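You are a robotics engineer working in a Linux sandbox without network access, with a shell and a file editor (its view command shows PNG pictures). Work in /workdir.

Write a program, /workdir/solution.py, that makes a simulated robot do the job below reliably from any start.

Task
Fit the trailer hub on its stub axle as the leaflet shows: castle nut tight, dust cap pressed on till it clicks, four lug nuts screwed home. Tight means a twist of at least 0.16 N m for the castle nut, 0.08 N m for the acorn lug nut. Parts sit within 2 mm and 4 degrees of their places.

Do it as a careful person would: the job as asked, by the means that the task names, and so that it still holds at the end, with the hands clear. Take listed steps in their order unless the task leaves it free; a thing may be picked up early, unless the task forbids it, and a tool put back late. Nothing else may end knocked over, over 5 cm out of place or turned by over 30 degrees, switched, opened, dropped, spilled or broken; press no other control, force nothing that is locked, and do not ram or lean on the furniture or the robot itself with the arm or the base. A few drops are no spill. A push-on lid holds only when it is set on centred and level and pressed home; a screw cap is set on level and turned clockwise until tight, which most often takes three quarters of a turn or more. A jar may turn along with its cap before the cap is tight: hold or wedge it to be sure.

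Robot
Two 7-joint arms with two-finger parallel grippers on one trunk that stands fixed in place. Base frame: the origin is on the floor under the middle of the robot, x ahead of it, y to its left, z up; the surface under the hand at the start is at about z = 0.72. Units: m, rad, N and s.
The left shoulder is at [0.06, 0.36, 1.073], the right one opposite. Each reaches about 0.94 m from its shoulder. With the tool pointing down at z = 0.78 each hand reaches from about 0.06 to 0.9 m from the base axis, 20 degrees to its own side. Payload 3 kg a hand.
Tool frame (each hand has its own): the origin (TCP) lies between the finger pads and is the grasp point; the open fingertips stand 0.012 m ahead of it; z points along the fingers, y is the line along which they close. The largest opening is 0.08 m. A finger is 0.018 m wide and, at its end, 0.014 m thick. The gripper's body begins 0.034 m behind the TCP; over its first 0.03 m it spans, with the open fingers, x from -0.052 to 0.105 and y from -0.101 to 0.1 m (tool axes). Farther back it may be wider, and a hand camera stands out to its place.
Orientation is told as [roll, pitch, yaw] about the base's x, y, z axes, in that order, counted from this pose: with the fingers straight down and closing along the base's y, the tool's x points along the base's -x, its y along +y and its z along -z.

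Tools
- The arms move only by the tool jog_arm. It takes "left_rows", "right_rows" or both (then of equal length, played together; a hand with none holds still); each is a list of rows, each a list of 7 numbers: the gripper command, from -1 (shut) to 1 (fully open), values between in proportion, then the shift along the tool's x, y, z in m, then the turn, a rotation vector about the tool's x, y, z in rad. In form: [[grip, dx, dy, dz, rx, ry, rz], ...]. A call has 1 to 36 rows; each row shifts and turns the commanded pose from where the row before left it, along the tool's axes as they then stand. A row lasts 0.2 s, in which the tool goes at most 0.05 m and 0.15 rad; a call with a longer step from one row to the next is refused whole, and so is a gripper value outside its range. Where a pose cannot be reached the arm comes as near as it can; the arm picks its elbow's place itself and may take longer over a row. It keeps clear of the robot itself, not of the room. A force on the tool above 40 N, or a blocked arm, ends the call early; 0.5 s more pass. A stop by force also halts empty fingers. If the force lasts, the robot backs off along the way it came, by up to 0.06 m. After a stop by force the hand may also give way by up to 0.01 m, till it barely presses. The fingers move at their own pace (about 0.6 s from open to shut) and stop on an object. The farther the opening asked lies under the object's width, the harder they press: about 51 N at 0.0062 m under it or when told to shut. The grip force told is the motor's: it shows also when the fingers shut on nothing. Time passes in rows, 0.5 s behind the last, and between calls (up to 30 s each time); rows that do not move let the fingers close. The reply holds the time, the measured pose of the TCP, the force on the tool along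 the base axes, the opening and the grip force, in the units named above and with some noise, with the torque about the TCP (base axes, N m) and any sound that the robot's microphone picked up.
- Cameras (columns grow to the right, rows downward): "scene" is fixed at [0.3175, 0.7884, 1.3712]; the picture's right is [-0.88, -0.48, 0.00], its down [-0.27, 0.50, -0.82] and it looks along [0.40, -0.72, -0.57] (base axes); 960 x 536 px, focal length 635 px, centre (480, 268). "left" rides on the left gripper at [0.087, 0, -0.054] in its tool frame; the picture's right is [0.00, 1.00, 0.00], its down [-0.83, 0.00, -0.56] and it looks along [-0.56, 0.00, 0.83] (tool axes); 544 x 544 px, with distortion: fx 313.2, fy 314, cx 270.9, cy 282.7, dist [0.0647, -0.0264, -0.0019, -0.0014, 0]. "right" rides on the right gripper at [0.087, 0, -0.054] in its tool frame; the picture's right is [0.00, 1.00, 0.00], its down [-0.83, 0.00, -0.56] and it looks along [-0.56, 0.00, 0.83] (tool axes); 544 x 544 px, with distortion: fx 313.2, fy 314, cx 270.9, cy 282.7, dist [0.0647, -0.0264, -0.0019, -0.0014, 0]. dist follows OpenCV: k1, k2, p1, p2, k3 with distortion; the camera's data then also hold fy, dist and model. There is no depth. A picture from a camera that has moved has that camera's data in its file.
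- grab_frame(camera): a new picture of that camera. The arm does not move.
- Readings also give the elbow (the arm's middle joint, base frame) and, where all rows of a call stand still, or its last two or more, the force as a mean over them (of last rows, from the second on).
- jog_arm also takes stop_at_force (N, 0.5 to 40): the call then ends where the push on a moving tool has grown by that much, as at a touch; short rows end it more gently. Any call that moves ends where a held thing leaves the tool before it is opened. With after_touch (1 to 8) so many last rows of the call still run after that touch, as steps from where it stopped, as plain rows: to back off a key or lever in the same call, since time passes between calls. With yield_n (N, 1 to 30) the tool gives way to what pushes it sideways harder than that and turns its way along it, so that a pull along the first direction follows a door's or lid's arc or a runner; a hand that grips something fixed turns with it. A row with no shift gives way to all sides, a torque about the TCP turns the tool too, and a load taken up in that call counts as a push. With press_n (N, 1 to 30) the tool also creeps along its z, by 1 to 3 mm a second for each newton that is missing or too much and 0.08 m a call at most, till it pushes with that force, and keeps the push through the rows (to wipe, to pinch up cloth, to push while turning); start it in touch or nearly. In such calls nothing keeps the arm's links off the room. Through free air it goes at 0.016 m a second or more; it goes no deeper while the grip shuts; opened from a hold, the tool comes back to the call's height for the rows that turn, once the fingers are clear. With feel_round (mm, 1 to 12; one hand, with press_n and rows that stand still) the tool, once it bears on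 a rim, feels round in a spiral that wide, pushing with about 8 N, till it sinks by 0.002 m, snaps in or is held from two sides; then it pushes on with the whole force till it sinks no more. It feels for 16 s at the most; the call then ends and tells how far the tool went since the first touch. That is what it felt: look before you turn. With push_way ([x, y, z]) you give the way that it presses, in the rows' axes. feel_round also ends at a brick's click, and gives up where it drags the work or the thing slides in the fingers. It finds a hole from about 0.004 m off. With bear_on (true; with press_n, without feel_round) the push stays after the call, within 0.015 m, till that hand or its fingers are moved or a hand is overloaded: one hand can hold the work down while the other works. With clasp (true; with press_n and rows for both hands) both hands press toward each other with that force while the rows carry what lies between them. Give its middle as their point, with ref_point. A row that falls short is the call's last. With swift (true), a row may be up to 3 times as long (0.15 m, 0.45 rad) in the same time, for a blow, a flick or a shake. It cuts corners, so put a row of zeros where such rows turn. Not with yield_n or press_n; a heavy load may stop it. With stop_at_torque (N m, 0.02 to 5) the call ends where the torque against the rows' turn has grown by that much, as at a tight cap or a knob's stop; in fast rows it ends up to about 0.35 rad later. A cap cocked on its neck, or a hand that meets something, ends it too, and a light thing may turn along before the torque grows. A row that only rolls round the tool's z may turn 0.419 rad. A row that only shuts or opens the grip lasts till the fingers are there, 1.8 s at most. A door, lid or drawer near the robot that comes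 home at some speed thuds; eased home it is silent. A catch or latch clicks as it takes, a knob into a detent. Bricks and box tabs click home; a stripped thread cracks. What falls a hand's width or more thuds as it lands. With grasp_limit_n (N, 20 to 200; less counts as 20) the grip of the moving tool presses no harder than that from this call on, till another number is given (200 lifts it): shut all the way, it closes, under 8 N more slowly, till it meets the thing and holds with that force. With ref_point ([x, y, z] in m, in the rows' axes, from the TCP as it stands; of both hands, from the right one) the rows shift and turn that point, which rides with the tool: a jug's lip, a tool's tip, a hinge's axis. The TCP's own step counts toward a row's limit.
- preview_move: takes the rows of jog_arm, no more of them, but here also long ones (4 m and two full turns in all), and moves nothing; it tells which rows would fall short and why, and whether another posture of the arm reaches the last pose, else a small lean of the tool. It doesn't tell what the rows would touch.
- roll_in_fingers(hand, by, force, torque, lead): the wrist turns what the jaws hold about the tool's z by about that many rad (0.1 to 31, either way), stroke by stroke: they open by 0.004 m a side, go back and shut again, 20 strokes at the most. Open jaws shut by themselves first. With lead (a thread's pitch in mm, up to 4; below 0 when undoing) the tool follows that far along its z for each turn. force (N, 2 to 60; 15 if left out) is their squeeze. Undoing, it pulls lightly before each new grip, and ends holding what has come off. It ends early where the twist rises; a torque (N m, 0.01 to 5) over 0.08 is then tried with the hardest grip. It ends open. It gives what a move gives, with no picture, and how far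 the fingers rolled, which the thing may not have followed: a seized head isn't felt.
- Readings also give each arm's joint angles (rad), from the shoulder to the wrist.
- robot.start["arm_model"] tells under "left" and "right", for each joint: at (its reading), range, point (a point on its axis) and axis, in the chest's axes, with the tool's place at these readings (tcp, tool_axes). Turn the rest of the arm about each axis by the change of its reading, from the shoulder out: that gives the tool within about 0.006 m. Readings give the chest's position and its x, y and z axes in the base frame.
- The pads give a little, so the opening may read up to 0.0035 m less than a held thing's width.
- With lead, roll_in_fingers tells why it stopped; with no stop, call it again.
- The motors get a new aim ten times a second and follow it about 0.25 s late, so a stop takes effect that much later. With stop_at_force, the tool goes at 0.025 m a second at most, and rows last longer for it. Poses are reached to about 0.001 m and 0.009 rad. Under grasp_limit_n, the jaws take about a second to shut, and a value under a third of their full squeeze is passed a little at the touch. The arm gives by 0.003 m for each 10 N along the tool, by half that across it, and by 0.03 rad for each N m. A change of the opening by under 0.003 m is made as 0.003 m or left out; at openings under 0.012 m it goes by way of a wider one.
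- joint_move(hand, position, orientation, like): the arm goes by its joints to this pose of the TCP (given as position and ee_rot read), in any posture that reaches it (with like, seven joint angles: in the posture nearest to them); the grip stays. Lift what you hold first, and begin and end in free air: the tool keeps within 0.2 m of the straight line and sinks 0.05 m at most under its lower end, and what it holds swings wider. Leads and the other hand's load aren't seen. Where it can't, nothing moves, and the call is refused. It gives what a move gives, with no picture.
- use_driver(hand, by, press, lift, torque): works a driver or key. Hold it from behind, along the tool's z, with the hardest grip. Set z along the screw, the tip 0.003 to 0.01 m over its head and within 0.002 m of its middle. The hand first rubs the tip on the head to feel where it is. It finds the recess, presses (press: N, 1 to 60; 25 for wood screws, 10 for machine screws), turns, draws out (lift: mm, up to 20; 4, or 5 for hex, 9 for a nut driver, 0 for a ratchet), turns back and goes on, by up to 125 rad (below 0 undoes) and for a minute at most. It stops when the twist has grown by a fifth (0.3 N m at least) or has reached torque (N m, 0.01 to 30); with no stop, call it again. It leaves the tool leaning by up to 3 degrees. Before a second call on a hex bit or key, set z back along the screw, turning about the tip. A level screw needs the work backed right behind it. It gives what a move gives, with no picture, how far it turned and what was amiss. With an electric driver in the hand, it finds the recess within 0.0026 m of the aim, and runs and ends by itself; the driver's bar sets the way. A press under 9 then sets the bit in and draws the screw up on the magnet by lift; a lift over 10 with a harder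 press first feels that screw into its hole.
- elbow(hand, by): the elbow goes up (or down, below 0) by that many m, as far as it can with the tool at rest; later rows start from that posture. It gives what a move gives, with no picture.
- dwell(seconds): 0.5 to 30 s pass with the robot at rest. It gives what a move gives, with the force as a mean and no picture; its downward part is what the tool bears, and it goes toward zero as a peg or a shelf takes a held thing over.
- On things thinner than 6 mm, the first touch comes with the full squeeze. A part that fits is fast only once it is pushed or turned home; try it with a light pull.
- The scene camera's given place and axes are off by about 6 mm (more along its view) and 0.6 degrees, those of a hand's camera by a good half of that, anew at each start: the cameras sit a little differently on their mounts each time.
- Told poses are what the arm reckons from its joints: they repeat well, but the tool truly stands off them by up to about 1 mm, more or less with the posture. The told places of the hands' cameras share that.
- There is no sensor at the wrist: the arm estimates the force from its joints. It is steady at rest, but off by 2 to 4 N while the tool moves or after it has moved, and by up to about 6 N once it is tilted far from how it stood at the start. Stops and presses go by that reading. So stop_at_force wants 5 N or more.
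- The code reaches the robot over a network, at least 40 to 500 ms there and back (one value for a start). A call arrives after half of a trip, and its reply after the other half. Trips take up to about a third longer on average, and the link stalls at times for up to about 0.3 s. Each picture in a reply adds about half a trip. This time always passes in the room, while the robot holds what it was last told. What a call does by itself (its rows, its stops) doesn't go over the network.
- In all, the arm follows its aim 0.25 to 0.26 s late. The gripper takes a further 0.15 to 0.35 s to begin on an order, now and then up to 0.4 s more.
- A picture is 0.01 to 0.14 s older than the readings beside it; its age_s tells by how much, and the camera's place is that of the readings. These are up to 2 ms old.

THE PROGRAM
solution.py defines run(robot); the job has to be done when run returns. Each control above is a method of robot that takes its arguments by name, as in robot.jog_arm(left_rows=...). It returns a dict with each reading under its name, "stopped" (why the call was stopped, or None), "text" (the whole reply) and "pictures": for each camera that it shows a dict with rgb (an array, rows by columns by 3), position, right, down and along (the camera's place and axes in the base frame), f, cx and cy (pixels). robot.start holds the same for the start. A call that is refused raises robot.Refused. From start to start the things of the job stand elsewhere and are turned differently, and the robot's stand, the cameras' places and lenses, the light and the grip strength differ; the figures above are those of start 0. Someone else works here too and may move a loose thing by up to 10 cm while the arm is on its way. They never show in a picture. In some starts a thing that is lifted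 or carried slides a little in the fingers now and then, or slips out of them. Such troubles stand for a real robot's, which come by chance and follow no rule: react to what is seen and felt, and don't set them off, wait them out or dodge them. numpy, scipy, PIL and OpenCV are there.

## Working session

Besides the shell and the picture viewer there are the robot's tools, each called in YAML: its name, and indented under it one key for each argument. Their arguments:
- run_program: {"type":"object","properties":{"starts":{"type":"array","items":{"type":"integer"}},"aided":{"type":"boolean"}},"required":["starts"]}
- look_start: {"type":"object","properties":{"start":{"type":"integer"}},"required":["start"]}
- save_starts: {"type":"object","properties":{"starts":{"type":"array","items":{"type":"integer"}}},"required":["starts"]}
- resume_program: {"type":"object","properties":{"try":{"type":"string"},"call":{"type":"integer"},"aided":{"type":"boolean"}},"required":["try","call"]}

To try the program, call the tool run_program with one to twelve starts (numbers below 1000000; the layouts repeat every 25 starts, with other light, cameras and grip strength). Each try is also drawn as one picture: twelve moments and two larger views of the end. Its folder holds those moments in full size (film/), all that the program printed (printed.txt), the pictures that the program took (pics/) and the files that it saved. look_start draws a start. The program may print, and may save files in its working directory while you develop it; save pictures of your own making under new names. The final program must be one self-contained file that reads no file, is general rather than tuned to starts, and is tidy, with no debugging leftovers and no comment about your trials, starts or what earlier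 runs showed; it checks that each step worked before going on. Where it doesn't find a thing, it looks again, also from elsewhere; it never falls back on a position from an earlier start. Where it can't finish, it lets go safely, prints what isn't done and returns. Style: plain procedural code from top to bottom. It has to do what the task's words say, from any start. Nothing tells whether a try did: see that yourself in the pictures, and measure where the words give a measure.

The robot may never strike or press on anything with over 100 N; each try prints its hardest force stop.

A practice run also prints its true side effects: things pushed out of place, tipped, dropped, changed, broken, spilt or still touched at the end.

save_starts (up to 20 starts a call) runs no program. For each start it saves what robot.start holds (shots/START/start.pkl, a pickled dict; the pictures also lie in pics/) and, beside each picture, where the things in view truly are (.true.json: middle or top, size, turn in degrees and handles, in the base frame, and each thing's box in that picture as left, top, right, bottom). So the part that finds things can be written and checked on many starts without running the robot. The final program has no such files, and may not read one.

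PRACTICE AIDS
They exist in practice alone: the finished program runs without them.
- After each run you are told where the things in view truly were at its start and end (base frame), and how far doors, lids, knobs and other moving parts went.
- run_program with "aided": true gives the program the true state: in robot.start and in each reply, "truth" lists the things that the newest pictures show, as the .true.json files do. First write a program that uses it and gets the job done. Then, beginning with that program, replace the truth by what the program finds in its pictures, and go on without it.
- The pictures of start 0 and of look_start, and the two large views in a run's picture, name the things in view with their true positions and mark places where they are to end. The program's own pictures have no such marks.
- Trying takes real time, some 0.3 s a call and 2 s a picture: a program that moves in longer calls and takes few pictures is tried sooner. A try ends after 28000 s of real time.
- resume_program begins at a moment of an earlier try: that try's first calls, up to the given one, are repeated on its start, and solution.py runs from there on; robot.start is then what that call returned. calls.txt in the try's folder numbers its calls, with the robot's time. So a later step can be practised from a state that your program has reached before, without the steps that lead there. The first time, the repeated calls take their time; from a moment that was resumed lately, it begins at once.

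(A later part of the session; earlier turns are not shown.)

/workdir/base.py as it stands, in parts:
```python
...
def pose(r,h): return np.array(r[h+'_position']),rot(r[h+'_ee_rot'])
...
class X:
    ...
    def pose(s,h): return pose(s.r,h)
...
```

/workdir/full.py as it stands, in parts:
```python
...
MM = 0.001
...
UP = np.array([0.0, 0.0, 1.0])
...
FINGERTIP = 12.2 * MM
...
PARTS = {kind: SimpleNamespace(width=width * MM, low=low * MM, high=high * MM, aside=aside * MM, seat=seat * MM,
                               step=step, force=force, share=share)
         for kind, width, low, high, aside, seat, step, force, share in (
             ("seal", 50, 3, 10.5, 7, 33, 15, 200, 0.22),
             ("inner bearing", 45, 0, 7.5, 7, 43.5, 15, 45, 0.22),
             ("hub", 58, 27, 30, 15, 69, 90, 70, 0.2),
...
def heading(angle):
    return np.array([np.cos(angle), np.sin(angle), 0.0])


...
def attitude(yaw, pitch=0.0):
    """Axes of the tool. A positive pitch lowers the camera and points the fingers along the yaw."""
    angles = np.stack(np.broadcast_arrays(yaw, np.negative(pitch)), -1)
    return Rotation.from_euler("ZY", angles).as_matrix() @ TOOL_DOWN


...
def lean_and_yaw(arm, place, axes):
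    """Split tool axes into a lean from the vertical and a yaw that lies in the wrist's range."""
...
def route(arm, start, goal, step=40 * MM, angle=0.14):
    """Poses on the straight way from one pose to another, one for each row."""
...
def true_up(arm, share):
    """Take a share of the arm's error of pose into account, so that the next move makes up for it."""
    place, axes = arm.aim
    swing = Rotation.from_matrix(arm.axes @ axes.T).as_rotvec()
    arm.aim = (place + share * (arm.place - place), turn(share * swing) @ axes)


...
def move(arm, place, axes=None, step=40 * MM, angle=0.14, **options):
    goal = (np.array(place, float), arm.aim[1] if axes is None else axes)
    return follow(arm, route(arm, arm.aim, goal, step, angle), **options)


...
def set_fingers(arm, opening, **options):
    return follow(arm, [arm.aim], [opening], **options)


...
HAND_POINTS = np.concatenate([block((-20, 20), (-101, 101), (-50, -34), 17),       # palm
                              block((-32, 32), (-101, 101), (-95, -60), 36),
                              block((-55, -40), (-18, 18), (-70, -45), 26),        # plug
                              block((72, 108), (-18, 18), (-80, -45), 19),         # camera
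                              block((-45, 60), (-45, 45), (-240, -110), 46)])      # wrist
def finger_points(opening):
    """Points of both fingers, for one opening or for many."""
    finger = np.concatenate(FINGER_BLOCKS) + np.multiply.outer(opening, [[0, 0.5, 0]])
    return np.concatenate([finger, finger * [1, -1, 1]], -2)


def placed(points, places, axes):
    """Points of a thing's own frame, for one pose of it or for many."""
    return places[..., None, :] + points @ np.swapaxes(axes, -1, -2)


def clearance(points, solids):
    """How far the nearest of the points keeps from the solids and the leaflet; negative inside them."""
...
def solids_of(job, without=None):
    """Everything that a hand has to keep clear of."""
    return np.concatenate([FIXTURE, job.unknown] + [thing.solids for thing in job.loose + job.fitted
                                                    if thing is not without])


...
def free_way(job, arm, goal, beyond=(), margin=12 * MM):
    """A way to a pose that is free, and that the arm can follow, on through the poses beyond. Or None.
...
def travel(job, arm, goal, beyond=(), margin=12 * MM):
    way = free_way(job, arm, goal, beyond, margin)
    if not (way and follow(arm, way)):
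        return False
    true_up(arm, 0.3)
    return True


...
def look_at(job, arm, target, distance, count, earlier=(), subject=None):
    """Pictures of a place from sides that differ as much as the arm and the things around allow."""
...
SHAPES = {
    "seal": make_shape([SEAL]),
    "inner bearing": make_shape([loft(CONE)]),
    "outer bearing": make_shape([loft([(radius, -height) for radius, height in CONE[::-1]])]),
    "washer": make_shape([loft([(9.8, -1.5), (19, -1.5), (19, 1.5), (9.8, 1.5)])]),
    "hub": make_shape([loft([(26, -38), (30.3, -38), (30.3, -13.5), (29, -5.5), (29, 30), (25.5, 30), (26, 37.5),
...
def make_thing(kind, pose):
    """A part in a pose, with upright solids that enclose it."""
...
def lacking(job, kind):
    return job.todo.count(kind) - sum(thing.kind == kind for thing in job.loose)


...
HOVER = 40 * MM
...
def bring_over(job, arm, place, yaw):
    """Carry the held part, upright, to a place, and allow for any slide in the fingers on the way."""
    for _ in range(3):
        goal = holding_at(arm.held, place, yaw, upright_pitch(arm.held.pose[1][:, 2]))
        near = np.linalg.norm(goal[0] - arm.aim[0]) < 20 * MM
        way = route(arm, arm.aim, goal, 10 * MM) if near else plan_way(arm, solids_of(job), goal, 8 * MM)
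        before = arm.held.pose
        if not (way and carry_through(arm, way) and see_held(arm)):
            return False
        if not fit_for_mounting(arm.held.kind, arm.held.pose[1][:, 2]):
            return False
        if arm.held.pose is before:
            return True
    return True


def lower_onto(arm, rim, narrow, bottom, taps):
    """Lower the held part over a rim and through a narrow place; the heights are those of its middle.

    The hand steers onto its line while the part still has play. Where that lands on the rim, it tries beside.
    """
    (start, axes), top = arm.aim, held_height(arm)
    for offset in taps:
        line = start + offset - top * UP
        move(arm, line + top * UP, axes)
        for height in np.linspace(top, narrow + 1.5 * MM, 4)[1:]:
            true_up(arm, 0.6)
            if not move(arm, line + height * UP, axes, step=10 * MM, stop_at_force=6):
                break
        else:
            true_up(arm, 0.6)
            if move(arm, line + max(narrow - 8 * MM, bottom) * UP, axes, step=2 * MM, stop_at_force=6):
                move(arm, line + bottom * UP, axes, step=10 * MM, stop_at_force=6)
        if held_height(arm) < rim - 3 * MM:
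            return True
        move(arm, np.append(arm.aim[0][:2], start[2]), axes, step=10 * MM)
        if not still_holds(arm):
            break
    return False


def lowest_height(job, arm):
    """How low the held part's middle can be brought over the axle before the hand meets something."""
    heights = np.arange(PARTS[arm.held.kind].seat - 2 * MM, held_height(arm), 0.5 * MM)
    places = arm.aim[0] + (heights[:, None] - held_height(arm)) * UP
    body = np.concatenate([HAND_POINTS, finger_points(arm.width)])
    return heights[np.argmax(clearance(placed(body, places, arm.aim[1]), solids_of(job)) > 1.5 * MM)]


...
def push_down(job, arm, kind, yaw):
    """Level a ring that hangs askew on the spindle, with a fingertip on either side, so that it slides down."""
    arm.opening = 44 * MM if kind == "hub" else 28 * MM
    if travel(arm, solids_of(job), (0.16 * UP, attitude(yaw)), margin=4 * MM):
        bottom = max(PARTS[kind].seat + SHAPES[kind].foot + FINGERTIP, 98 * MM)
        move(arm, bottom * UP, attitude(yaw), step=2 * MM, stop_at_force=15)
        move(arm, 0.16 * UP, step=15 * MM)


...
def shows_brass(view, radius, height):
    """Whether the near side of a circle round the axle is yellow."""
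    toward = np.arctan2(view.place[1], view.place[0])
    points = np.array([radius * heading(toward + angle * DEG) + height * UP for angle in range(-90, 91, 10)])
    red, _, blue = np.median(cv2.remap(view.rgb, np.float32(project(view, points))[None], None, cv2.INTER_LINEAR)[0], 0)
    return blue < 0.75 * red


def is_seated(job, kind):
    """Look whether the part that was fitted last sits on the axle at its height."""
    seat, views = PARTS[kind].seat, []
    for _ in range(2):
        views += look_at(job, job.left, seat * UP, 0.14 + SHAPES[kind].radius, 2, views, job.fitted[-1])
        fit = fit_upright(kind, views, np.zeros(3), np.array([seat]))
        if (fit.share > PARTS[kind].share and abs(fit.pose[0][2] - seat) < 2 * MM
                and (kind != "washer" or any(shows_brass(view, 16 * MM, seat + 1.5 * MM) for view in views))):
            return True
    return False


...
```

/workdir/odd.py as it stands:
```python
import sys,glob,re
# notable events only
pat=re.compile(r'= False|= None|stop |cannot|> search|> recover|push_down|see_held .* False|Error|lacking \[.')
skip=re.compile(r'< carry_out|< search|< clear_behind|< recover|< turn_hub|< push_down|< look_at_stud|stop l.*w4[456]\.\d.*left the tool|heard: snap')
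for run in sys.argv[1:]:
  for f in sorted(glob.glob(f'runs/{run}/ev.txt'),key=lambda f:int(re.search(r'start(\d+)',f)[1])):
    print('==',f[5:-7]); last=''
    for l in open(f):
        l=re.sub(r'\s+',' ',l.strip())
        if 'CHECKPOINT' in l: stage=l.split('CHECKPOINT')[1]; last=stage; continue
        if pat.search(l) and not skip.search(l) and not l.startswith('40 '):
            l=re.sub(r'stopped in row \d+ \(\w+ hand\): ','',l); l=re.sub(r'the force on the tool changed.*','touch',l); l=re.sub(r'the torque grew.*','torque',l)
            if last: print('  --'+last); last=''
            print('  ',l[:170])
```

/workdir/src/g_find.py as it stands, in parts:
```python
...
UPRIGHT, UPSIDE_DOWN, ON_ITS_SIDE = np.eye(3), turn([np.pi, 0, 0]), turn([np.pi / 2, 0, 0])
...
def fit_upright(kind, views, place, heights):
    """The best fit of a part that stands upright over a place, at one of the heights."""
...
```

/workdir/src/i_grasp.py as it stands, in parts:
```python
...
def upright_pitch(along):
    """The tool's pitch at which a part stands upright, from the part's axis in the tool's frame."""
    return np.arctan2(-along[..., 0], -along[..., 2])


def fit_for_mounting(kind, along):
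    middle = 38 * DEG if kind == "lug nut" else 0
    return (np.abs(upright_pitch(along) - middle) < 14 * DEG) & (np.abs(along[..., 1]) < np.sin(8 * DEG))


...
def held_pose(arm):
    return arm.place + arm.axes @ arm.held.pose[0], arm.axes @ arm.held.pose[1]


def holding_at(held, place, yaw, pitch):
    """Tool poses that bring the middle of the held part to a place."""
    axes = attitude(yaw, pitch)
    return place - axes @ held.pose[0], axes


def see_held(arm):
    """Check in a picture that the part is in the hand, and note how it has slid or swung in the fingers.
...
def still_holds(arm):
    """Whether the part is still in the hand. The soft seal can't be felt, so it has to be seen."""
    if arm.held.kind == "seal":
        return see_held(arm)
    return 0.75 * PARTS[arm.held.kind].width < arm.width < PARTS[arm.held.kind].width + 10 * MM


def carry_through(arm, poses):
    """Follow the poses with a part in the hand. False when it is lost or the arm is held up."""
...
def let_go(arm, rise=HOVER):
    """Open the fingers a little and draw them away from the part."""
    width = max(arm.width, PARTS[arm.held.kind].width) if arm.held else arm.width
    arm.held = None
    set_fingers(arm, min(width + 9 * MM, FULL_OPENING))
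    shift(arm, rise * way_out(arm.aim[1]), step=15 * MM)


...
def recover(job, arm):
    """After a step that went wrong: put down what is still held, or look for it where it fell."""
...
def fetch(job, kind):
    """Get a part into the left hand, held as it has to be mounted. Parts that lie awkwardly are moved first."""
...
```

```bash
cd /workdir; for r in runs/018_*; do echo "== $r"; sed -n '/CHECKPOINT lugs/,$p' $r/ev.txt | grep -E "set_nut_on_stud|lower_onto|steer|see_held|stop L|screw_home|look_at_stud|tighten|run_down" | cut -c1-190 | head -28; done 2>/dev/null | head -150
```

```text
== runs/018_start1
585 1030s < look_at_stud  = [2.3486 None] 
629 1102s > set_nut_on_stud  L 2.3486
631 1108s     see_held lug nut True was (-4.5,0.0,5.2) up45 fit (-4.0,0.1,3.8) up44 sh 0.32 0.32 0.33 0.32 0.21 0.33 sc169 w23.4  TRUE in hand (-3.9,-0.3,4.6) t0
637 1116s   < lower_onto L 0.0935 0.0955 0.0815 # = True 
637 1116s   steer (-0.5,-0.5,-0.3) (0.3,0.3,0.1) (0.1,-0.5,-0.2) (-0.5,0.7,0.2) end (-35.1,35.7,87.2)
640 1121s < set_nut_on_stud  = True 
649 1133s < look_at_stud  = [2.3435 0.0857] 
649 1133s > screw_home  L 2.3435 0.0857
663 1242s   < run_down_nut L 2.3435 0.0857 33 = True 
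677 1272s   < tighten_nut L 2.3435 0.0795 = True 
679 1275s < screw_home  = True 
688 1286s < look_at_stud  = [2.2302 0.0784] 
== runs/018_start11
431 791s < look_at_stud  = [2.3758 None] 
509 936s > set_nut_on_stud  L 2.3758
511 941s     see_held lug nut True was (-4.9,0.0,5.9) up45 fit (-5.8,-0.3,7.8) up47 sh 0.35 0.33 0.35 0.34 0.35 0.32 sc178 w23.2  TRUE in hand (-3.0,0.3,6.1) t3
523 958s   < lower_onto L 0.0935 0.0955 0.0815 # = True 
523 958s   steer (0.1,0.6,-0.4) (0.0,-0.8,0.2) (0.1,0.3,0.1) (0.1,0.3,-0.1) end (-35.5,34.7,86.3)
526 963s < set_nut_on_stud  = True 
535 977s < look_at_stud  = [2.3688 0.0849] 
535 977s > screw_home  L 2.3688 0.0849
548 1074s   < run_down_nut L 2.3688 0.0849 29 = True 
582 1148s   < tighten_nut L 2.3688 0.0795 = True 
584 1151s < screw_home  = True 
593 1163s < look_at_stud  = [2.2437 0.0771] 
== runs/018_start13
489 708s < look_at_stud  = [2.3493 None] 
528 772s > set_nut_on_stud  L 2.3493
530 777s     see_held lug nut True was (-5.1,0.0,4.9) up45 fit (-2.5,0.1,3.1) up43 sh 0.27 0.27 0.28 0.26 0.23 0.26 sc134 w23.2  TRUE in hand (-4.1,-0.1,6.4) t0
536 783s   < lower_onto L 0.0935 0.0955 0.0815 # = True 
536 783s   steer (-0.0,0.0,0.3) (0.1,0.2,0.1) (0.1,-0.1,0.2) (-0.5,-0.4,0.2) end (-35.1,35.7,86.3)
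539 787s < set_nut_on_stud  = True 
548 796s < look_at_stud  = [2.3401 0.0860] 
548 796s > screw_home  L 2.3401 0.0860
563 904s   < run_down_nut L 2.3401 0.0860 34 = True 
573 920s   < tighten_nut L 2.3401 0.0795 = True 
575 922s < screw_home  = True 
584 932s < look_at_stud  = [2.1845 0.0783] 
601 954s < look_at_stud  = [2.3508 0.0783] 
618 979s < look_at_stud  = [2.3678 None] 
657 1047s > set_nut_on_stud  L 2.3678
659 1053s     see_held lug nut True was (-3.9,0.0,3.7) up45 fit (-2.6,-0.1,0.8) up44 sh 0.28 0.26 0.29 0.27 0.26 0.29 sc147 w23.6  TRUE in hand (-4.1,-0.2,3.8) t1
665 1059s   < lower_onto L 0.0935 0.0955 0.0815 # = True 
665 1059s   steer (0.4,0.4,-0.4) (0.2,0.2,-0.0) (-0.3,-0.1,0.6) (0.3,0.0,0.2) end (-36.5,35.0,85.1)
668 1063s < set_nut_on_stud  = True 
677 1071s < look_at_stud  = [2.3709 0.0860] 
677 1071s > screw_home  L 2.3709 0.0860
    started, tight = True, screw_home(job, arm, angle, height)
  File "solution.py", line 1409, in screw_home
    tight = run_down_nut(arm, angle, height, count) and tighten_nut(arm, angle, seat + 2 * MM)
== runs/018_start22
601 1011s < look_at_stud  = [2.5065 None] 
618 1039s < look_at_stud  = [2.3656 None] 
679 1162s > set_nut_on_stud  L 2.3656
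681 1168s     see_held lug nut True was (-4.2,0.0,4.7) up45 fit (-3.4,-0.5,4.4) up43 sh 0.33 0.33 0.32 0.33 0.24 0.32 sc203 w23.5  TRUE in hand (-3.3,-0.6,4.2) t0
687 1176s   < lower_onto L 0.0935 0.0955 0.0815 # = True 
687 1176s   steer (0.2,-0.1,-0.3) (0.0,0.1,-0.3) (0.4,-0.1,0.1) (0.2,-0.2,-0.7) end (-36.1,35.2,85.2)
690 1181s < set_nut_on_stud  = True 
699 1192s < look_at_stud  = [2.3735 0.0847] 
699 1192s > screw_home  L 2.3735 0.0847
    started, tight = True, screw_home(job, arm, angle, height)
  File "solution.py", line 1409, in screw_home
    tight = run_down_nut(arm, angle, height, count) and tighten_nut(arm, angle, seat + 2 * MM)
== runs/018_start3
396 661s < look_at_stud  = [2.2919 None] 
435 733s > set_nut_on_stud  L 2.2919
437 740s     see_held lug nut True was (-4.0,-0.0,4.4) up45 fit (-6.5,-0.3,4.5) up42 sh 0.32 0.31 0.28 0.31 0.21 0.27 sc191 w23.5  TRUE in hand (-4.5,-0.5,4.0) t1
439 741s     see_held lug nut True was (-6.5,-0.0,4.5) up42 fit (-6.1,0.0,3.7) up43 sh 0.30 0.29 0.30 0.29 0.20 0.29 sc173 w23.5  TRUE in hand (-5.0,-0.2,3.9) t3
444 747s   < lower_onto L 0.0935 0.0955 0.0815 # = True 
444 747s   steer (-1.0,1.2,1.3) (-0.6,-0.3,0.7) (-0.4,-0.1,-0.1) (-0.1,-0.1,0.7) end (-32.4,37.4,85.9)
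447 752s < set_nut_on_stud  = True 
456 762s < look_at_stud  = [2.2748 0.0850] 
456 762s > screw_home  L 2.2748 0.0850
469 859s   < run_down_nut L 2.2748 0.0850 29 = True 
503 928s   < tighten_nut L 2.2748 0.0795 = True 
505 931s < screw_home  = True 
514 941s < look_at_stud  = [2.1750 0.0782] 
531 966s < look_at_stud  = [2.3479 0.0782] 
548 994s < look_at_stud  = [2.3488 None] 
608 1091s > set_nut_on_stud  L 2.3488
610 1097s     see_held lug nut True was (-5.2,0.0,5.2) up45 fit (-5.6,-0.5,3.4) up42 sh 0.31 0.31 0.32 0.31 0.23 0.28 sc193 w23.5  TRUE in hand (-5.3,0.0,4.7) t0
615 1103s   < lower_onto L 0.0935 0.0955 0.0815 # = True 
615 1103s   steer (-0.1,0.7,0.1) (-0.5,-0.4,0.8) (1.4,0.7,0.5) (-0.3,-0.3,0.1) end (-35.7,35.8,85.2)
618 1108s < set_nut_on_stud  = True 
627 1119s < look_at_stud  = [2.3483 0.0848] 
627 1119s > screw_home  L 2.3483 0.0848
    started, tight = True, screw_home(job, arm, angle, height)
  File "solution.py", line 1409, in screw_home
    tight = run_down_nut(arm, angle, height, count) and tighten_nut(arm, angle, seat + 2 * MM)
== runs/018_start5
463 750s < look_at_stud  = [2.3410 None] 
502 817s > set_nut_on_stud  L 2.3410
504 823s     see_held lug nut True was (-4.7,0.0,4.8) up45 fit (-4.6,0.2,2.9) up44 sh 0.30 0.30 0.30 0.30 0.23 0.24 sc166 w23.4  TRUE in hand (-6.0,-0.3,3.3) t0
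510 830s   < lower_onto L 0.0935 0.0955 0.0815 # = True 
510 830s   steer (-0.6,0.3,0.7) (-0.5,0.2,1.1) (-0.1,0.0,-0.6) (0.5,0.1,0.7) end (-35.1,36.0,84.1)
513 834s < set_nut_on_stud  = True 
522 844s < look_at_stud  = [2.3226 0.0849] 
522 844s > screw_home  L 2.3226 0.0849
535 939s   < run_down_nut L 2.3226 0.0849 29 = True 
561 994s   < tighten_nut L 2.3226 0.0795 = True 
563 997s < screw_home  = True 
572 1006s < look_at_stud  = [2.2212 0.0777] 
589 1036s < look_at_stud  = [2.3448 None] 
641 1128s > set_nut_on_stud  L 2.3448
643 1134s     see_held lug nut True was (-4.6,-0.0,5.6) up45 fit (-3.8,0.5,3.5) up43 sh 0.30 0.31 0.33 0.31 0.24 0.32 sc188 w23.4  TRUE in hand (-2.7,0.3,3.3) t0
645 1135s     see_held lug nut True was (-5.6,0.0,4.2) up40 fit (-4.6,0.8,3.7) up44 sh 0.31 0.30 0.33 0.30 0.30 0.30 sc165 w23.4  TRUE in hand (-2.5,0.9,3.3) t5
    started, tight = set_nut_on_stud(job, arm, angle), False
  File "solution.py", line 1366, in set_nut_on_stud
    if not lower_onto(arm, rim - 2 * MM, rim, rim - 14 * MM, TAPS @ turn(UP * yaw).T):
  File "solution.py", line 1596, in lower_onto
    EV.errs=[]; r=_lower_onto(arm,*a); ev('steer',*EV.errs[-4:],'end',mm(arm.place+arm.axes@arm.held.pose[0])); return r
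  File "solution.py", line 1169, in lower_onto
== runs/018_start7
446 635s < look_at_stud  = [2.3367 None] 
481 680s > set_nut_on_stud  L 2.3367
483 685s     see_held lug nut True was (-4.3,0.0,5.1) up45 fit (-3.9,0.1,4.2) up43 sh 0.30 0.30 0.31 0.30 0.26 0.23 sc167 w23.2  TRUE in hand (-3.9,0.8,5.4) t1
489 691s   < lower_onto L 0.0935 0.0955 0.0815 # = True 
489 691s   steer (-0.2,-0.3,0.5) (-0.1,-0.2,0.2) (0.0,-0.1,-0.0) (0.1,0.2,0.3) end (-35.1,36.3,85.4)
492 695s < set_nut_on_stud  = True 
501 703s < look_at_stud  = [2.3207 0.0853] 
501 703s > screw_home  L 2.3207 0.0853
514 801s   < run_down_nut L 2.3207 0.0853 30 = True 
544 859s   < tighten_nut L 2.3207 0.0795 = True 
546 862s < screw_home  = True 
555 871s < look_at_stud  = [2.1595 0.0772] 
572 891s < look_at_stud  = [2.3651 0.0769] 
589 917s < look_at_stud  = [2.3343 None] 
637 988s > set_nut_on_stud  L 2.3343
639 993s     see_held lug nut True was (-5.4,-0.0,4.8) up45 fit (-4.7,-0.0,3.6) up43 sh 0.31 0.31 0.32 0.31 0.24 0.31 sc178 w23.2  TRUE in hand (-5.9,0.3,4.6) t0
644 999s   < lower_onto L 0.0935 0.0955 0.0815 # = True 
644 999s   steer (-0.5,0.1,0.7) (-0.4,-0.0,0.4) (0.7,0.1,-0.1) (-0.2,-0.0,-0.2) end (-34.9,36.1,85.6)
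647 1003s < set_nut_on_stud  = True 
656 1011s < look_at_stud  = [2.3308 0.0855] 
656 1011s > screw_home  L 2.3308 0.0855
    started, tight = True, screw_home(job, arm, angle, height)
  File "solution.py", line 1409, in screw_home
    tight = run_down_nut(arm, angle, height, count) and tighten_nut(arm, angle, seat + 2 * MM)
== runs/018_start9
446 724s < look_at_stud  = [2.3471 None] 
485 793s > set_nut_on_stud  L 2.3471
486 799s < set_nut_on_stud  = False 
784 851s < look_at_stud  = [None None] 
```

```bash
cd /workdir; ls runs/018_start1 | head -20; python odd.py '018_*' | cut -c1-150 | head -120
```

```text
calls.txt
ck_133.pkl
ck_167.pkl
ck_199.pkl
ck_251.pkl
ck_283.pkl
ck_339.pkl
ck_426.pkl
ck_576.pkl
ev.txt
film
film.png
log.txt
pics
printed.txt
solution.py
views
== 018_start1
   86 133s lacking ['castle nut'] 26 views
   86 133s > search None []
   132 227s lacking [] 14 views
  -- hub
   242 407s stop l (0.0,-0.2,99.0) goal (-0.1,0.0,95.0) F [ 0.8 1.2 -4.1] w57.9 touch
  -- washer
   320 535s stop l (-134.1,-69.6,12.6) goal (-134.1,-69.0,11.3) F [-1. 1.5 2.7] w52.8 touch
  -- castle nut
   385 654s stop l (0.9,0.5,133.4) goal (0.2,0.3,131.7) F [1.6 2.6 2. ] w29.3 touch
   413 754s stop l (0.4,-0.8,135.7) goal (0.0,0.0,128.5) F [1.6 0.5 1.1] w29.2 torque
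   417 760s stop l (-0.5,-2.0,129.6) goal (0.0,0.0,129.2) F [-0.9 -2.3 1.6] w29.6 torque
  -- dust cap
   445 806s stop r (-55.8,-190.3,62.8) goal (-135.3,-70.2,46.7) F [ 1.7 -0.7 -1.1] w42.4 the held thing left the tool;
   445 806s < set_down = False
   445 806s > recover R
   447 809s > search (-55.8,-190.3,62.8) []
   459 825s lacking [] 4 views
   476 854s stop r (-86.0,-144.4,62.0) goal (-134.8,-69.7,46.3) F [ 2.4 -0.1 0.6] w36.4 the held thing left the tool;
   476 854s < set_down = False
   476 854s > recover R
   478 857s > search (-86.0,-144.4,62.0) []
   490 874s lacking [] 4 views
   508 908s stop r (-135.5,-69.7,22.3) goal (-135.0,-70.1,21.6) F [ 0.8 0.1 -0.2] w57.6 the force on the tool change
   521 933s < inspect = None
   521 933s > search (-135.0,-70.0,17.5) []
   533 949s lacking [] 4 views
   557 988s stop l (-0.2,0.4,128.0) goal (-0.6,0.0,120.8) F [2.2 2.1 1. ] w57.3 touch
   563 996s stop l (0.7,0.0,123.8) goal (0.5,0.0,120.8) F [ 2. -0.2 3.9] w57.3 touch
  -- lugs
   637 1116s stop l (-39.9,40.6,87.7) goal (-40.5,41.1,82.4) F [0.6 2.1 1.2] w23.4 touch
   673 1266s stop l (-35.2,39.1,97.8) goal (-36.1,38.8,83.8) F [3.8 0.4 1.7] w19.9 torque
   677 1272s stop l (-33.0,43.4,83.4) goal (-36.1,38.8,83.8) F [ 1.9 -1.6 1.3] w22.0 torque
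   if _time.time()-DEV.t0>LIMIT: LIMIT=1e9; raise RuntimeError('time limit')
   RuntimeError: time limit
== 018_start3
   86 118s lacking [] 26 views
  -- castle nut
   310 487s stop l (0.1,0.4,133.6) goal (-0.2,-0.3,131.0) F [-1. 0.2 0.5] w29.2 touch
   338 580s stop l (-0.8,-1.5,135.5) goal (0.0,0.0,128.5) F [-2.6 -0.5 -0.5] w29.2 torque
   342 584s stop l (1.4,2.5,130.7) goal (0.0,0.0,129.2) F [-0.2 0.9 1.5] w29.2 torque
  -- lugs
   444 747s stop l (-37.6,43.3,84.9) goal (-38.7,44.1,85.4) F [0.8 0.2 2. ] w23.5 touch
   499 924s stop l (-33.7,43.6,95.8) goal (-33.3,41.2,83.8) F [-2.6 -1.2 0.3] w20.1 torque
   503 928s stop l (-31.8,43.6,84.2) goal (-33.3,41.2,83.8) F [-1. 1. 2.] w22.1 torque
   557 1005s < inspect = None
   557 1005s > search (-160.5,-152.5,9.7) []
   569 1019s lacking [] 4 views
   615 1103s stop l (-40.9,41.0,85.2) goal (-40.8,41.4,87.4) F [0.5 1.5 0. ] w23.1 touch
   if _time.time()-DEV.t0>LIMIT: LIMIT=1e9; raise RuntimeError('time limit')
   RuntimeError: time limit
== 018_start5
   86 109s lacking [] 26 views
   97 152s < inspect = None
   108 173s < inspect = None
   108 173s > search None []
   154 234s lacking [] 14 views
  -- inner bearing
   211 326s stop l (0.3,0.2,112.8) goal (0.2,0.0,110.3) F [ 1. 1.5 -0.4] w42.8 touch
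  -- outer bearing
   274 417s stop l (0.8,-0.2,125.0) goal (0.2,0.0,121.5) F [-0.7 1.5 0.3] w42.8 touch
   288 434s > push_down L outer bearing -1.5708
  -- castle nut
   377 583s stop l (0.0,0.3,134.2) goal (-0.1,-0.2,131.7) F [1.1 1.8 0.4] w29.5 touch
   405 673s stop l (-0.6,-0.9,135.3) goal (0.0,0.0,128.5) F [ 2. -0.7 -1.1] w29.2 torque
   409 677s stop l (0.1,0.0,129.5) goal (0.0,0.0,129.2) F [1.2 1.6 0.3] w29.5 torque
  -- lugs
   510 830s stop l (-39.8,40.8,84.1) goal (-40.1,41.3,81.0) F [-0.4 1.1 0.8] w23.4 touch
   557 987s stop l (-35.2,39.1,95.9) goal (-35.3,39.5,83.8) F [-0.6 2.8 -0.1] w19.8 torque
   561 994s stop l (-34.2,40.9,84.2) goal (-35.3,39.5,83.8) F [ 0.1 -1.2 0.6] w20.5 torque
   650 1140s stop l (-40.9,41.0,97.4) goal (-40.4,41.4,87.2) F [0.3 0.9 0.3] w23.4 touch
   656 1146s stop l (-39.8,40.7,97.2) goal (-39.7,40.6,87.2) F [-1.3 1. 0.9] w23.4 touch
   662 1152s stop l (-39.3,41.5,97.0) goal (-39.4,41.6,87.2) F [-0.8 0.8 0.4] w23.4 touch
   668 1157s stop l (-39.8,43.0,97.0) goal (-40.1,42.4,87.2) F [0.5 1.8 1.2] w23.4 touch
   674 1163s stop l (-41.2,42.3,97.0) goal (-41.2,42.1,87.2) F [0.8 1.8 0.3] w23.4 touch
   680 1169s stop l (-41.5,40.9,96.9) goal (-41.5,41.1,87.2) F [1. 0.5 0. ] w23.4 touch
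   686 1174s stop l (-40.4,40.3,97.0) goal (-40.7,40.3,87.2) F [-0.3 1.5 0.5] w23.4 touch
   692 1180s stop l (-38.3,40.7,96.8) goal (-38.3,40.8,87.2) F [1.5 0.5 1.1] w23.4 touch
   698 1185s stop l (-38.8,43.0,96.9) goal (-38.8,42.9,87.2) F [-0.7 1. 1.1] w23.4 touch
   704 1191s stop l (-41.3,43.8,96.9) goal (-41.0,43.5,87.2) F [1.2 0. 0. ] w23.4 touch
   710 1197s stop l (-42.0,42.2,97.0) goal (-42.5,41.9,87.2) F [ 0.6 -0.5 0.9] w23.4 touch
   if _time.time()-DEV.t0>LIMIT: LIMIT=1e9; raise RuntimeError('time limit')
   RuntimeError: time limit
== 018_start7
   86 99s lacking [] 26 views
  -- inner bearing
   146 197s stop l (-0.1,0.2,113.3) goal (-0.2,0.0,93.7) F [ 0.3 -0.3 -0.1] w42.9 touch
  -- hub
   178 241s stop l (0.5,0.2,99.5) goal (0.1,0.0,94.2) F [-0.1 -0.3 -4.7] w57.8 touch
  -- castle nut
   284 375s < inspect = None
   284 375s > search (-155.0,-110.0,7.5) []
   296 386s lacking [] 4 views
   318 420s stop l (0.0,0.8,136.7) goal (0.0,0.0,131.3) F [ 0.1 -1.4 -0.6] w29.3 touch
   324 425s stop l (0.0,0.2,137.6) goal (1.1,0.0,131.3) F [-0.9 -0.5 0.8] w29.3 touch
   330 430s stop l (1.0,0.8,138.1) goal (0.6,1.0,131.3) F [ 0.8 -0.9 0.9] w29.3 touch
   336 436s stop l (-0.5,0.5,133.2) goal (-0.5,1.0,131.3) F [ 1.4 -1.4 0.5] w29.3 touch
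   364 525s stop l (1.5,3.3,137.3) goal (0.0,0.0,128.5) F [1.9 2.7 0.4] w23.9 torque
   368 530s stop l (-2.4,-3.6,128.6) goal (0.0,0.0,129.2) F [-1.6 -2.6 1.3] w29.3 torque
  -- lugs
   489 691s stop l (-39.7,41.1,86.0) goal (-39.8,41.4,81.1) F [-1.1 -0.8 -1.8] w23.2 touch
   540 854s stop l (-36.8,39.6,96.1) goal (-35.2,39.6,83.8) F [ 0.7 -3.1 -0.7] w20.1 torque
   544 859s stop l (-32.9,43.3,84.3) goal (-35.2,39.6,83.8) F [ 1.2 -1.6 0.2] w20.5 torque
   644 999s stop l (-39.9,41.4,85.2) goal (-40.1,41.9,86.0) F [-2.4 -0.5 -1.1] w23.2 touch
   if _time.time()-DEV.t0>LIMIT: LIMIT=1e9; raise RuntimeError('time limit')
   RuntimeError: time limit
== 018_start9
   86 116s lacking [] 26 views
  -- hub
   180 276s stop l (-0.7,-0.1,101.1) goal (-1.0,0.0,98.8) F [-2.5 -1.8 -6.5] w57.8 touch
  -- washer
   240 358s stop r (-131.3,-174.1,58.0) goal (-155.1,-110.2,39.6) F [0.4 0.9 0.2] w21.6 the held thing left the tool;
   240 358s < set_down = False
   240 358s > recover R
   242 360s > search (-131.3,-174.1,58.0) []
   254 377s lacking [] 4 views
  -- castle nut
   310 471s stop l (-0.1,0.1,135.2) goal (0.1,0.2,131.7) F [-3. -2.2 -1.8] w29.5 touch
   339 560s < screw_on_castle_nut = False
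   339 560s > recover L
```

```bash
cd /workdir; cat ed.py; cp -r src src_bak_$(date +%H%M); cat > src/j_mount.py <<'EOF'


# ---------------------------------------------------------------- fitting the parts on the axle

AXLE_TOP = 126 * MM
CASTLE_YAW, CASTLE_GRIP, CASTLE_PITCH = 60 * DEG, 129.5 * MM, 1.5 * MM
TAPS = np.array([[0, 0, 0]] + [radius * heading(angle * DEG) for radius, first in ((1.1, 0), (2.2, 30))
                               for angle in range(first, 360, 60)]) * MM


def held_height(arm):
    return held_pose(arm)[0][2]


def bring_over(job, arm, place, yaw):
    """Carry the held part, upright, to a place, and allow for any slide in the fingers on the way."""
    for _ in range(3):
        goal = holding_at(arm.held, place, yaw, upright_pitch(arm.held.pose[1][:, 2]))
        near = np.linalg.norm(goal[0] - arm.aim[0]) < 20 * MM
        way = route(arm, arm.aim, goal, 10 * MM) if near else free_way(job, arm, goal, margin=8 * MM)
        before = arm.held.pose
        if not (way and carry_through(arm, way) and see_held(arm)):
            return False
        if not fit_for_mounting(arm.held.kind, arm.held.pose[1][:, 2]):
            return False
        if arm.held.pose is before:
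            break
    return True


def lower_onto(arm, rim, narrow, bottom, taps):
    """Lower the held part over a rim and through a narrow place; the heights are those of its middle.

    The hand steers onto its line while the part still has play. Where that lands on the rim, it tries beside.
    """
    (start, axes), top = arm.aim, held_height(arm)
    for offset in taps:
        line = start + offset - top * UP
        move(arm, line + top * UP, axes)
        for height in np.linspace(top, narrow + 1.5 * MM, 4)[1:]:
            true_up(arm, 0.6)
            if not move(arm, line + height * UP, axes, step=10 * MM, stop_at_force=6):
                break
        else:
            true_up(arm, 0.6)
            if move(arm, line + max(narrow - 8 * MM, bottom) * UP, axes, step=2 * MM, stop_at_force=6):
                move(arm, line + bottom * UP, axes, step=10 * MM, stop_at_force=6)
        if held_height(arm) < rim - 3 * MM:
            return True
        move(arm, np.append(arm.aim[0][:2], start[2]), axes, step=10 * MM)
        if not still_holds(arm):
            break
    return False


def lowest_height(job, arm):
    """How low the held part's middle can be brought over the axle before the hand meets something."""
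    heights = np.arange(PARTS[arm.held.kind].seat - 2 * MM, held_height(arm), 0.5 * MM)
    places = arm.aim[0] + (heights[:, None] - held_height(arm)) * UP
    body = np.concatenate([HAND_POINTS, finger_points(arm.width)])
    return heights[np.argmax(clearance(placed(body, places, arm.aim[1]), solids_of(job)) > 1.5 * MM)]


def put_on_axle(job, arm):
    """Lower the held part over the spindle as far as it or the hand goes, and let go of it."""
    kind = arm.held.kind
    clear = AXLE_TOP + SHAPES[kind].foot
    rim = PARTS[kind].seat + 10 * MM if kind == "dust cap" else clear
    narrow = rim - {"washer": 0, "castle nut": 0, "dust cap": 2}.get(kind, 14) * MM
    if not bring_over(job, arm, (clear + 12 * MM) * UP, CASTLE_YAW if kind == "castle nut" else 0.0):
        return False
    if not lower_onto(arm, rim, narrow, rim - 8 * MM if kind == "castle nut" else lowest_height(job, arm), TAPS):
        return False
    let_go(arm, 0.17 - arm.place[2])
    return True


def push_down(job, arm, kind, yaw):
    """Level a ring that hangs askew on the spindle, with a fingertip on either side, so that it slides down."""
    arm.opening = 44 * MM if kind == "hub" else 28 * MM
    if not travel(job, arm, (0.16 * UP, attitude(yaw)), margin=4 * MM):
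        return False
    bottom = max(PARTS[kind].seat + SHAPES[kind].foot + FINGERTIP, 98 * MM)
    move(arm, bottom * UP, attitude(yaw), step=2 * MM, stop_at_force=15)
    return move(arm, 0.16 * UP, step=15 * MM)


def tighten_castle_nut(job, arm):
    """Turn the castle nut clockwise, stroke by stroke, till the twist rises twice running."""
    arm.opening, yaw, stops = 42 * MM, CASTLE_YAW, 0
    if not travel(job, arm, (0.16 * UP, attitude(yaw))):
        return False
    move(arm, CASTLE_GRIP * UP, step=10 * MM, stop_at_force=7)
    for _ in range(18 if abs(arm.place[2] - CASTLE_GRIP) < 3 * MM else 0):
        set_fingers(arm, 0, grasp_limit_n=40)
        if not 27 * MM < arm.width < 36 * MM:
            break
        end = yaw - 60 * DEG if stops else CASTLE_YAW - 240 * DEG
        finished = move(arm, (CASTLE_GRIP - CASTLE_PITCH * (yaw - end) / (2 * np.pi)) * UP, attitude(end), angle=0.12,
                        stop_at_torque=0.45)
        reached = lean_and_yaw(arm, arm.place, arm.axes)[1]
        stops = 0 if finished else 1 if yaw - reached > 20 * DEG else stops + 1
        if stops == 2:
            break
        yaw = CASTLE_YAW + wrapped(reached - CASTLE_YAW + 25 * DEG, 60 * DEG) - 25 * DEG
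        set_fingers(arm, 42 * MM)
        move(arm, CASTLE_GRIP * UP, attitude(yaw), angle=0.4)
    let_go(arm)
    return stops == 2


def has_clicked(arm):
    return "snap" in arm.heard or "click" in arm.heard


def press_cap_home(job, arm):
    """Press the cap down with the shut fingertips till it clicks."""
    home = PARTS["dust cap"].seat + SHAPES["dust cap"].foot + FINGERTIP
    if not travel(job, arm, ((home + 25 * MM) * UP, attitude(0.0))):
        return False
    set_fingers(arm, 0, grasp_limit_n=20)
    for force in (25, 32, 38):
        move(arm, (home + 10 * MM) * UP, step=10 * MM)
        move(arm, (home - 15 * MM) * UP, step=2 * MM, stop_at_force=force)
        if has_clicked(arm):
            break
    move(arm, (home + HOVER) * UP, step=15 * MM)
    return has_clicked(arm)


def shows_brass(view, radius, height):
    """Whether the near side of a circle round the axle is yellow."""
    toward = np.arctan2(view.place[1], view.place[0])
    points = np.array([radius * heading(toward + angle * DEG) + height * UP for angle in range(-90, 91, 10)])
    red, _, blue = np.median(colours(view, view.rgb, points), 0)
    return blue < 0.75 * red


def is_seated(job, kind):
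    """Look whether the part that was fitted last sits on the axle at its height."""
    seat, views = PARTS[kind].seat, []
    for _ in range(2):
        views += look_at(job, job.left, seat * UP, 0.14 + SHAPES[kind].radius, 2, views, job.fitted[-1])
        fit = fit_upright(kind, views, np.zeros(3), np.array([seat]))
        if (fit.share > PARTS[kind].share and abs(fit.pose[0][2] - seat) < 2 * MM
                and (kind != "washer" or any(shows_brass(view, 16 * MM, seat + 1.5 * MM) for view in views))):
            return True
    return False


def bring_home(job, kind):
    """Screw, press or nudge a part that is on the axle down to its seat. True once it is seen to be there."""
    if kind in ("castle nut", "dust cap"):
        finish = tighten_castle_nut if kind == "castle nut" else press_cap_home
        return any(finish(job, job.left) and is_seated(job, kind) for _ in range(3))
    return is_seated(job, kind) or any(push_down(job, job.left, kind, yaw * DEG) and is_seated(job, kind)
                                       for yaw in (-90, 0, -135))


def fit_on_axle(job, kind):
    """Fetch a part and fit it. One that was lost over the axle and lies nowhere near may have landed on it."""
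    for _ in range(6):
        if not fetch(job, kind):
            return False
        job.left.heard = ""
        if not put_on_axle(job, job.left):
            recover(job, job.left)
        if lacking(job, kind):
            job.fitted.append(make_thing(kind, (PARTS[kind].seat * UP, UPRIGHT)))
            if bring_home(job, kind):
                return True
            job.fitted.pop()
    return False
EOF
python - <<'EOF'
import numpy as np
DEG=np.pi/180
def wrapped(angle, period=2 * np.pi): return (angle + period / 2) % period - period / 2
first=60*DEG
for reached in (60,58,30,0,3,-3,6,-100,-180,-179,-176,-174):
    r=reached*DEG
    old=first-((first-r)+5*DEG)%(60*DEG)+5*DEG
    new=first+wrapped(r-first+25*DEG,60*DEG)-25*DEG
    print(reached, round(old/DEG,1), round(new/DEG,1))
EOF
```

```text
def sub(p,*pairs):
    p='/workdir/'+p; s=open(p).read()
    for a,b in zip(pairs[::2],pairs[1::2]):
        assert s.count(a)==1,(p,a,s.count(a)); s=s.replace(a,b)
    open(p,'w').write(s)
def subdef(p,name,new):
    import re
    p='/workdir/'+p; s=open(p).read(); m=re.search(r'^def '+name+r'\(.*?(?=^\n\n\S|\Z)',s,re.S|re.M); assert m,name
    open(p,'w').write(s[:m.start()]+new.strip('\n')+'\n'+s[m.end():]) if new else open(p,'w').write(s[:m.start()]+s[m.end():].lstrip('\n'))
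60 60.0 60.0
58 58.0 58.0
30 30.0 30.0
0 60.0 60.0
3 63.0 63.0
-3 57.0 57.0
6 6.0 6.0
-100 20.0 20.0
-180 60.0 60.0
-179 61.0 61.0
-176 64.0 64.0
-174 6.0 6.0
```

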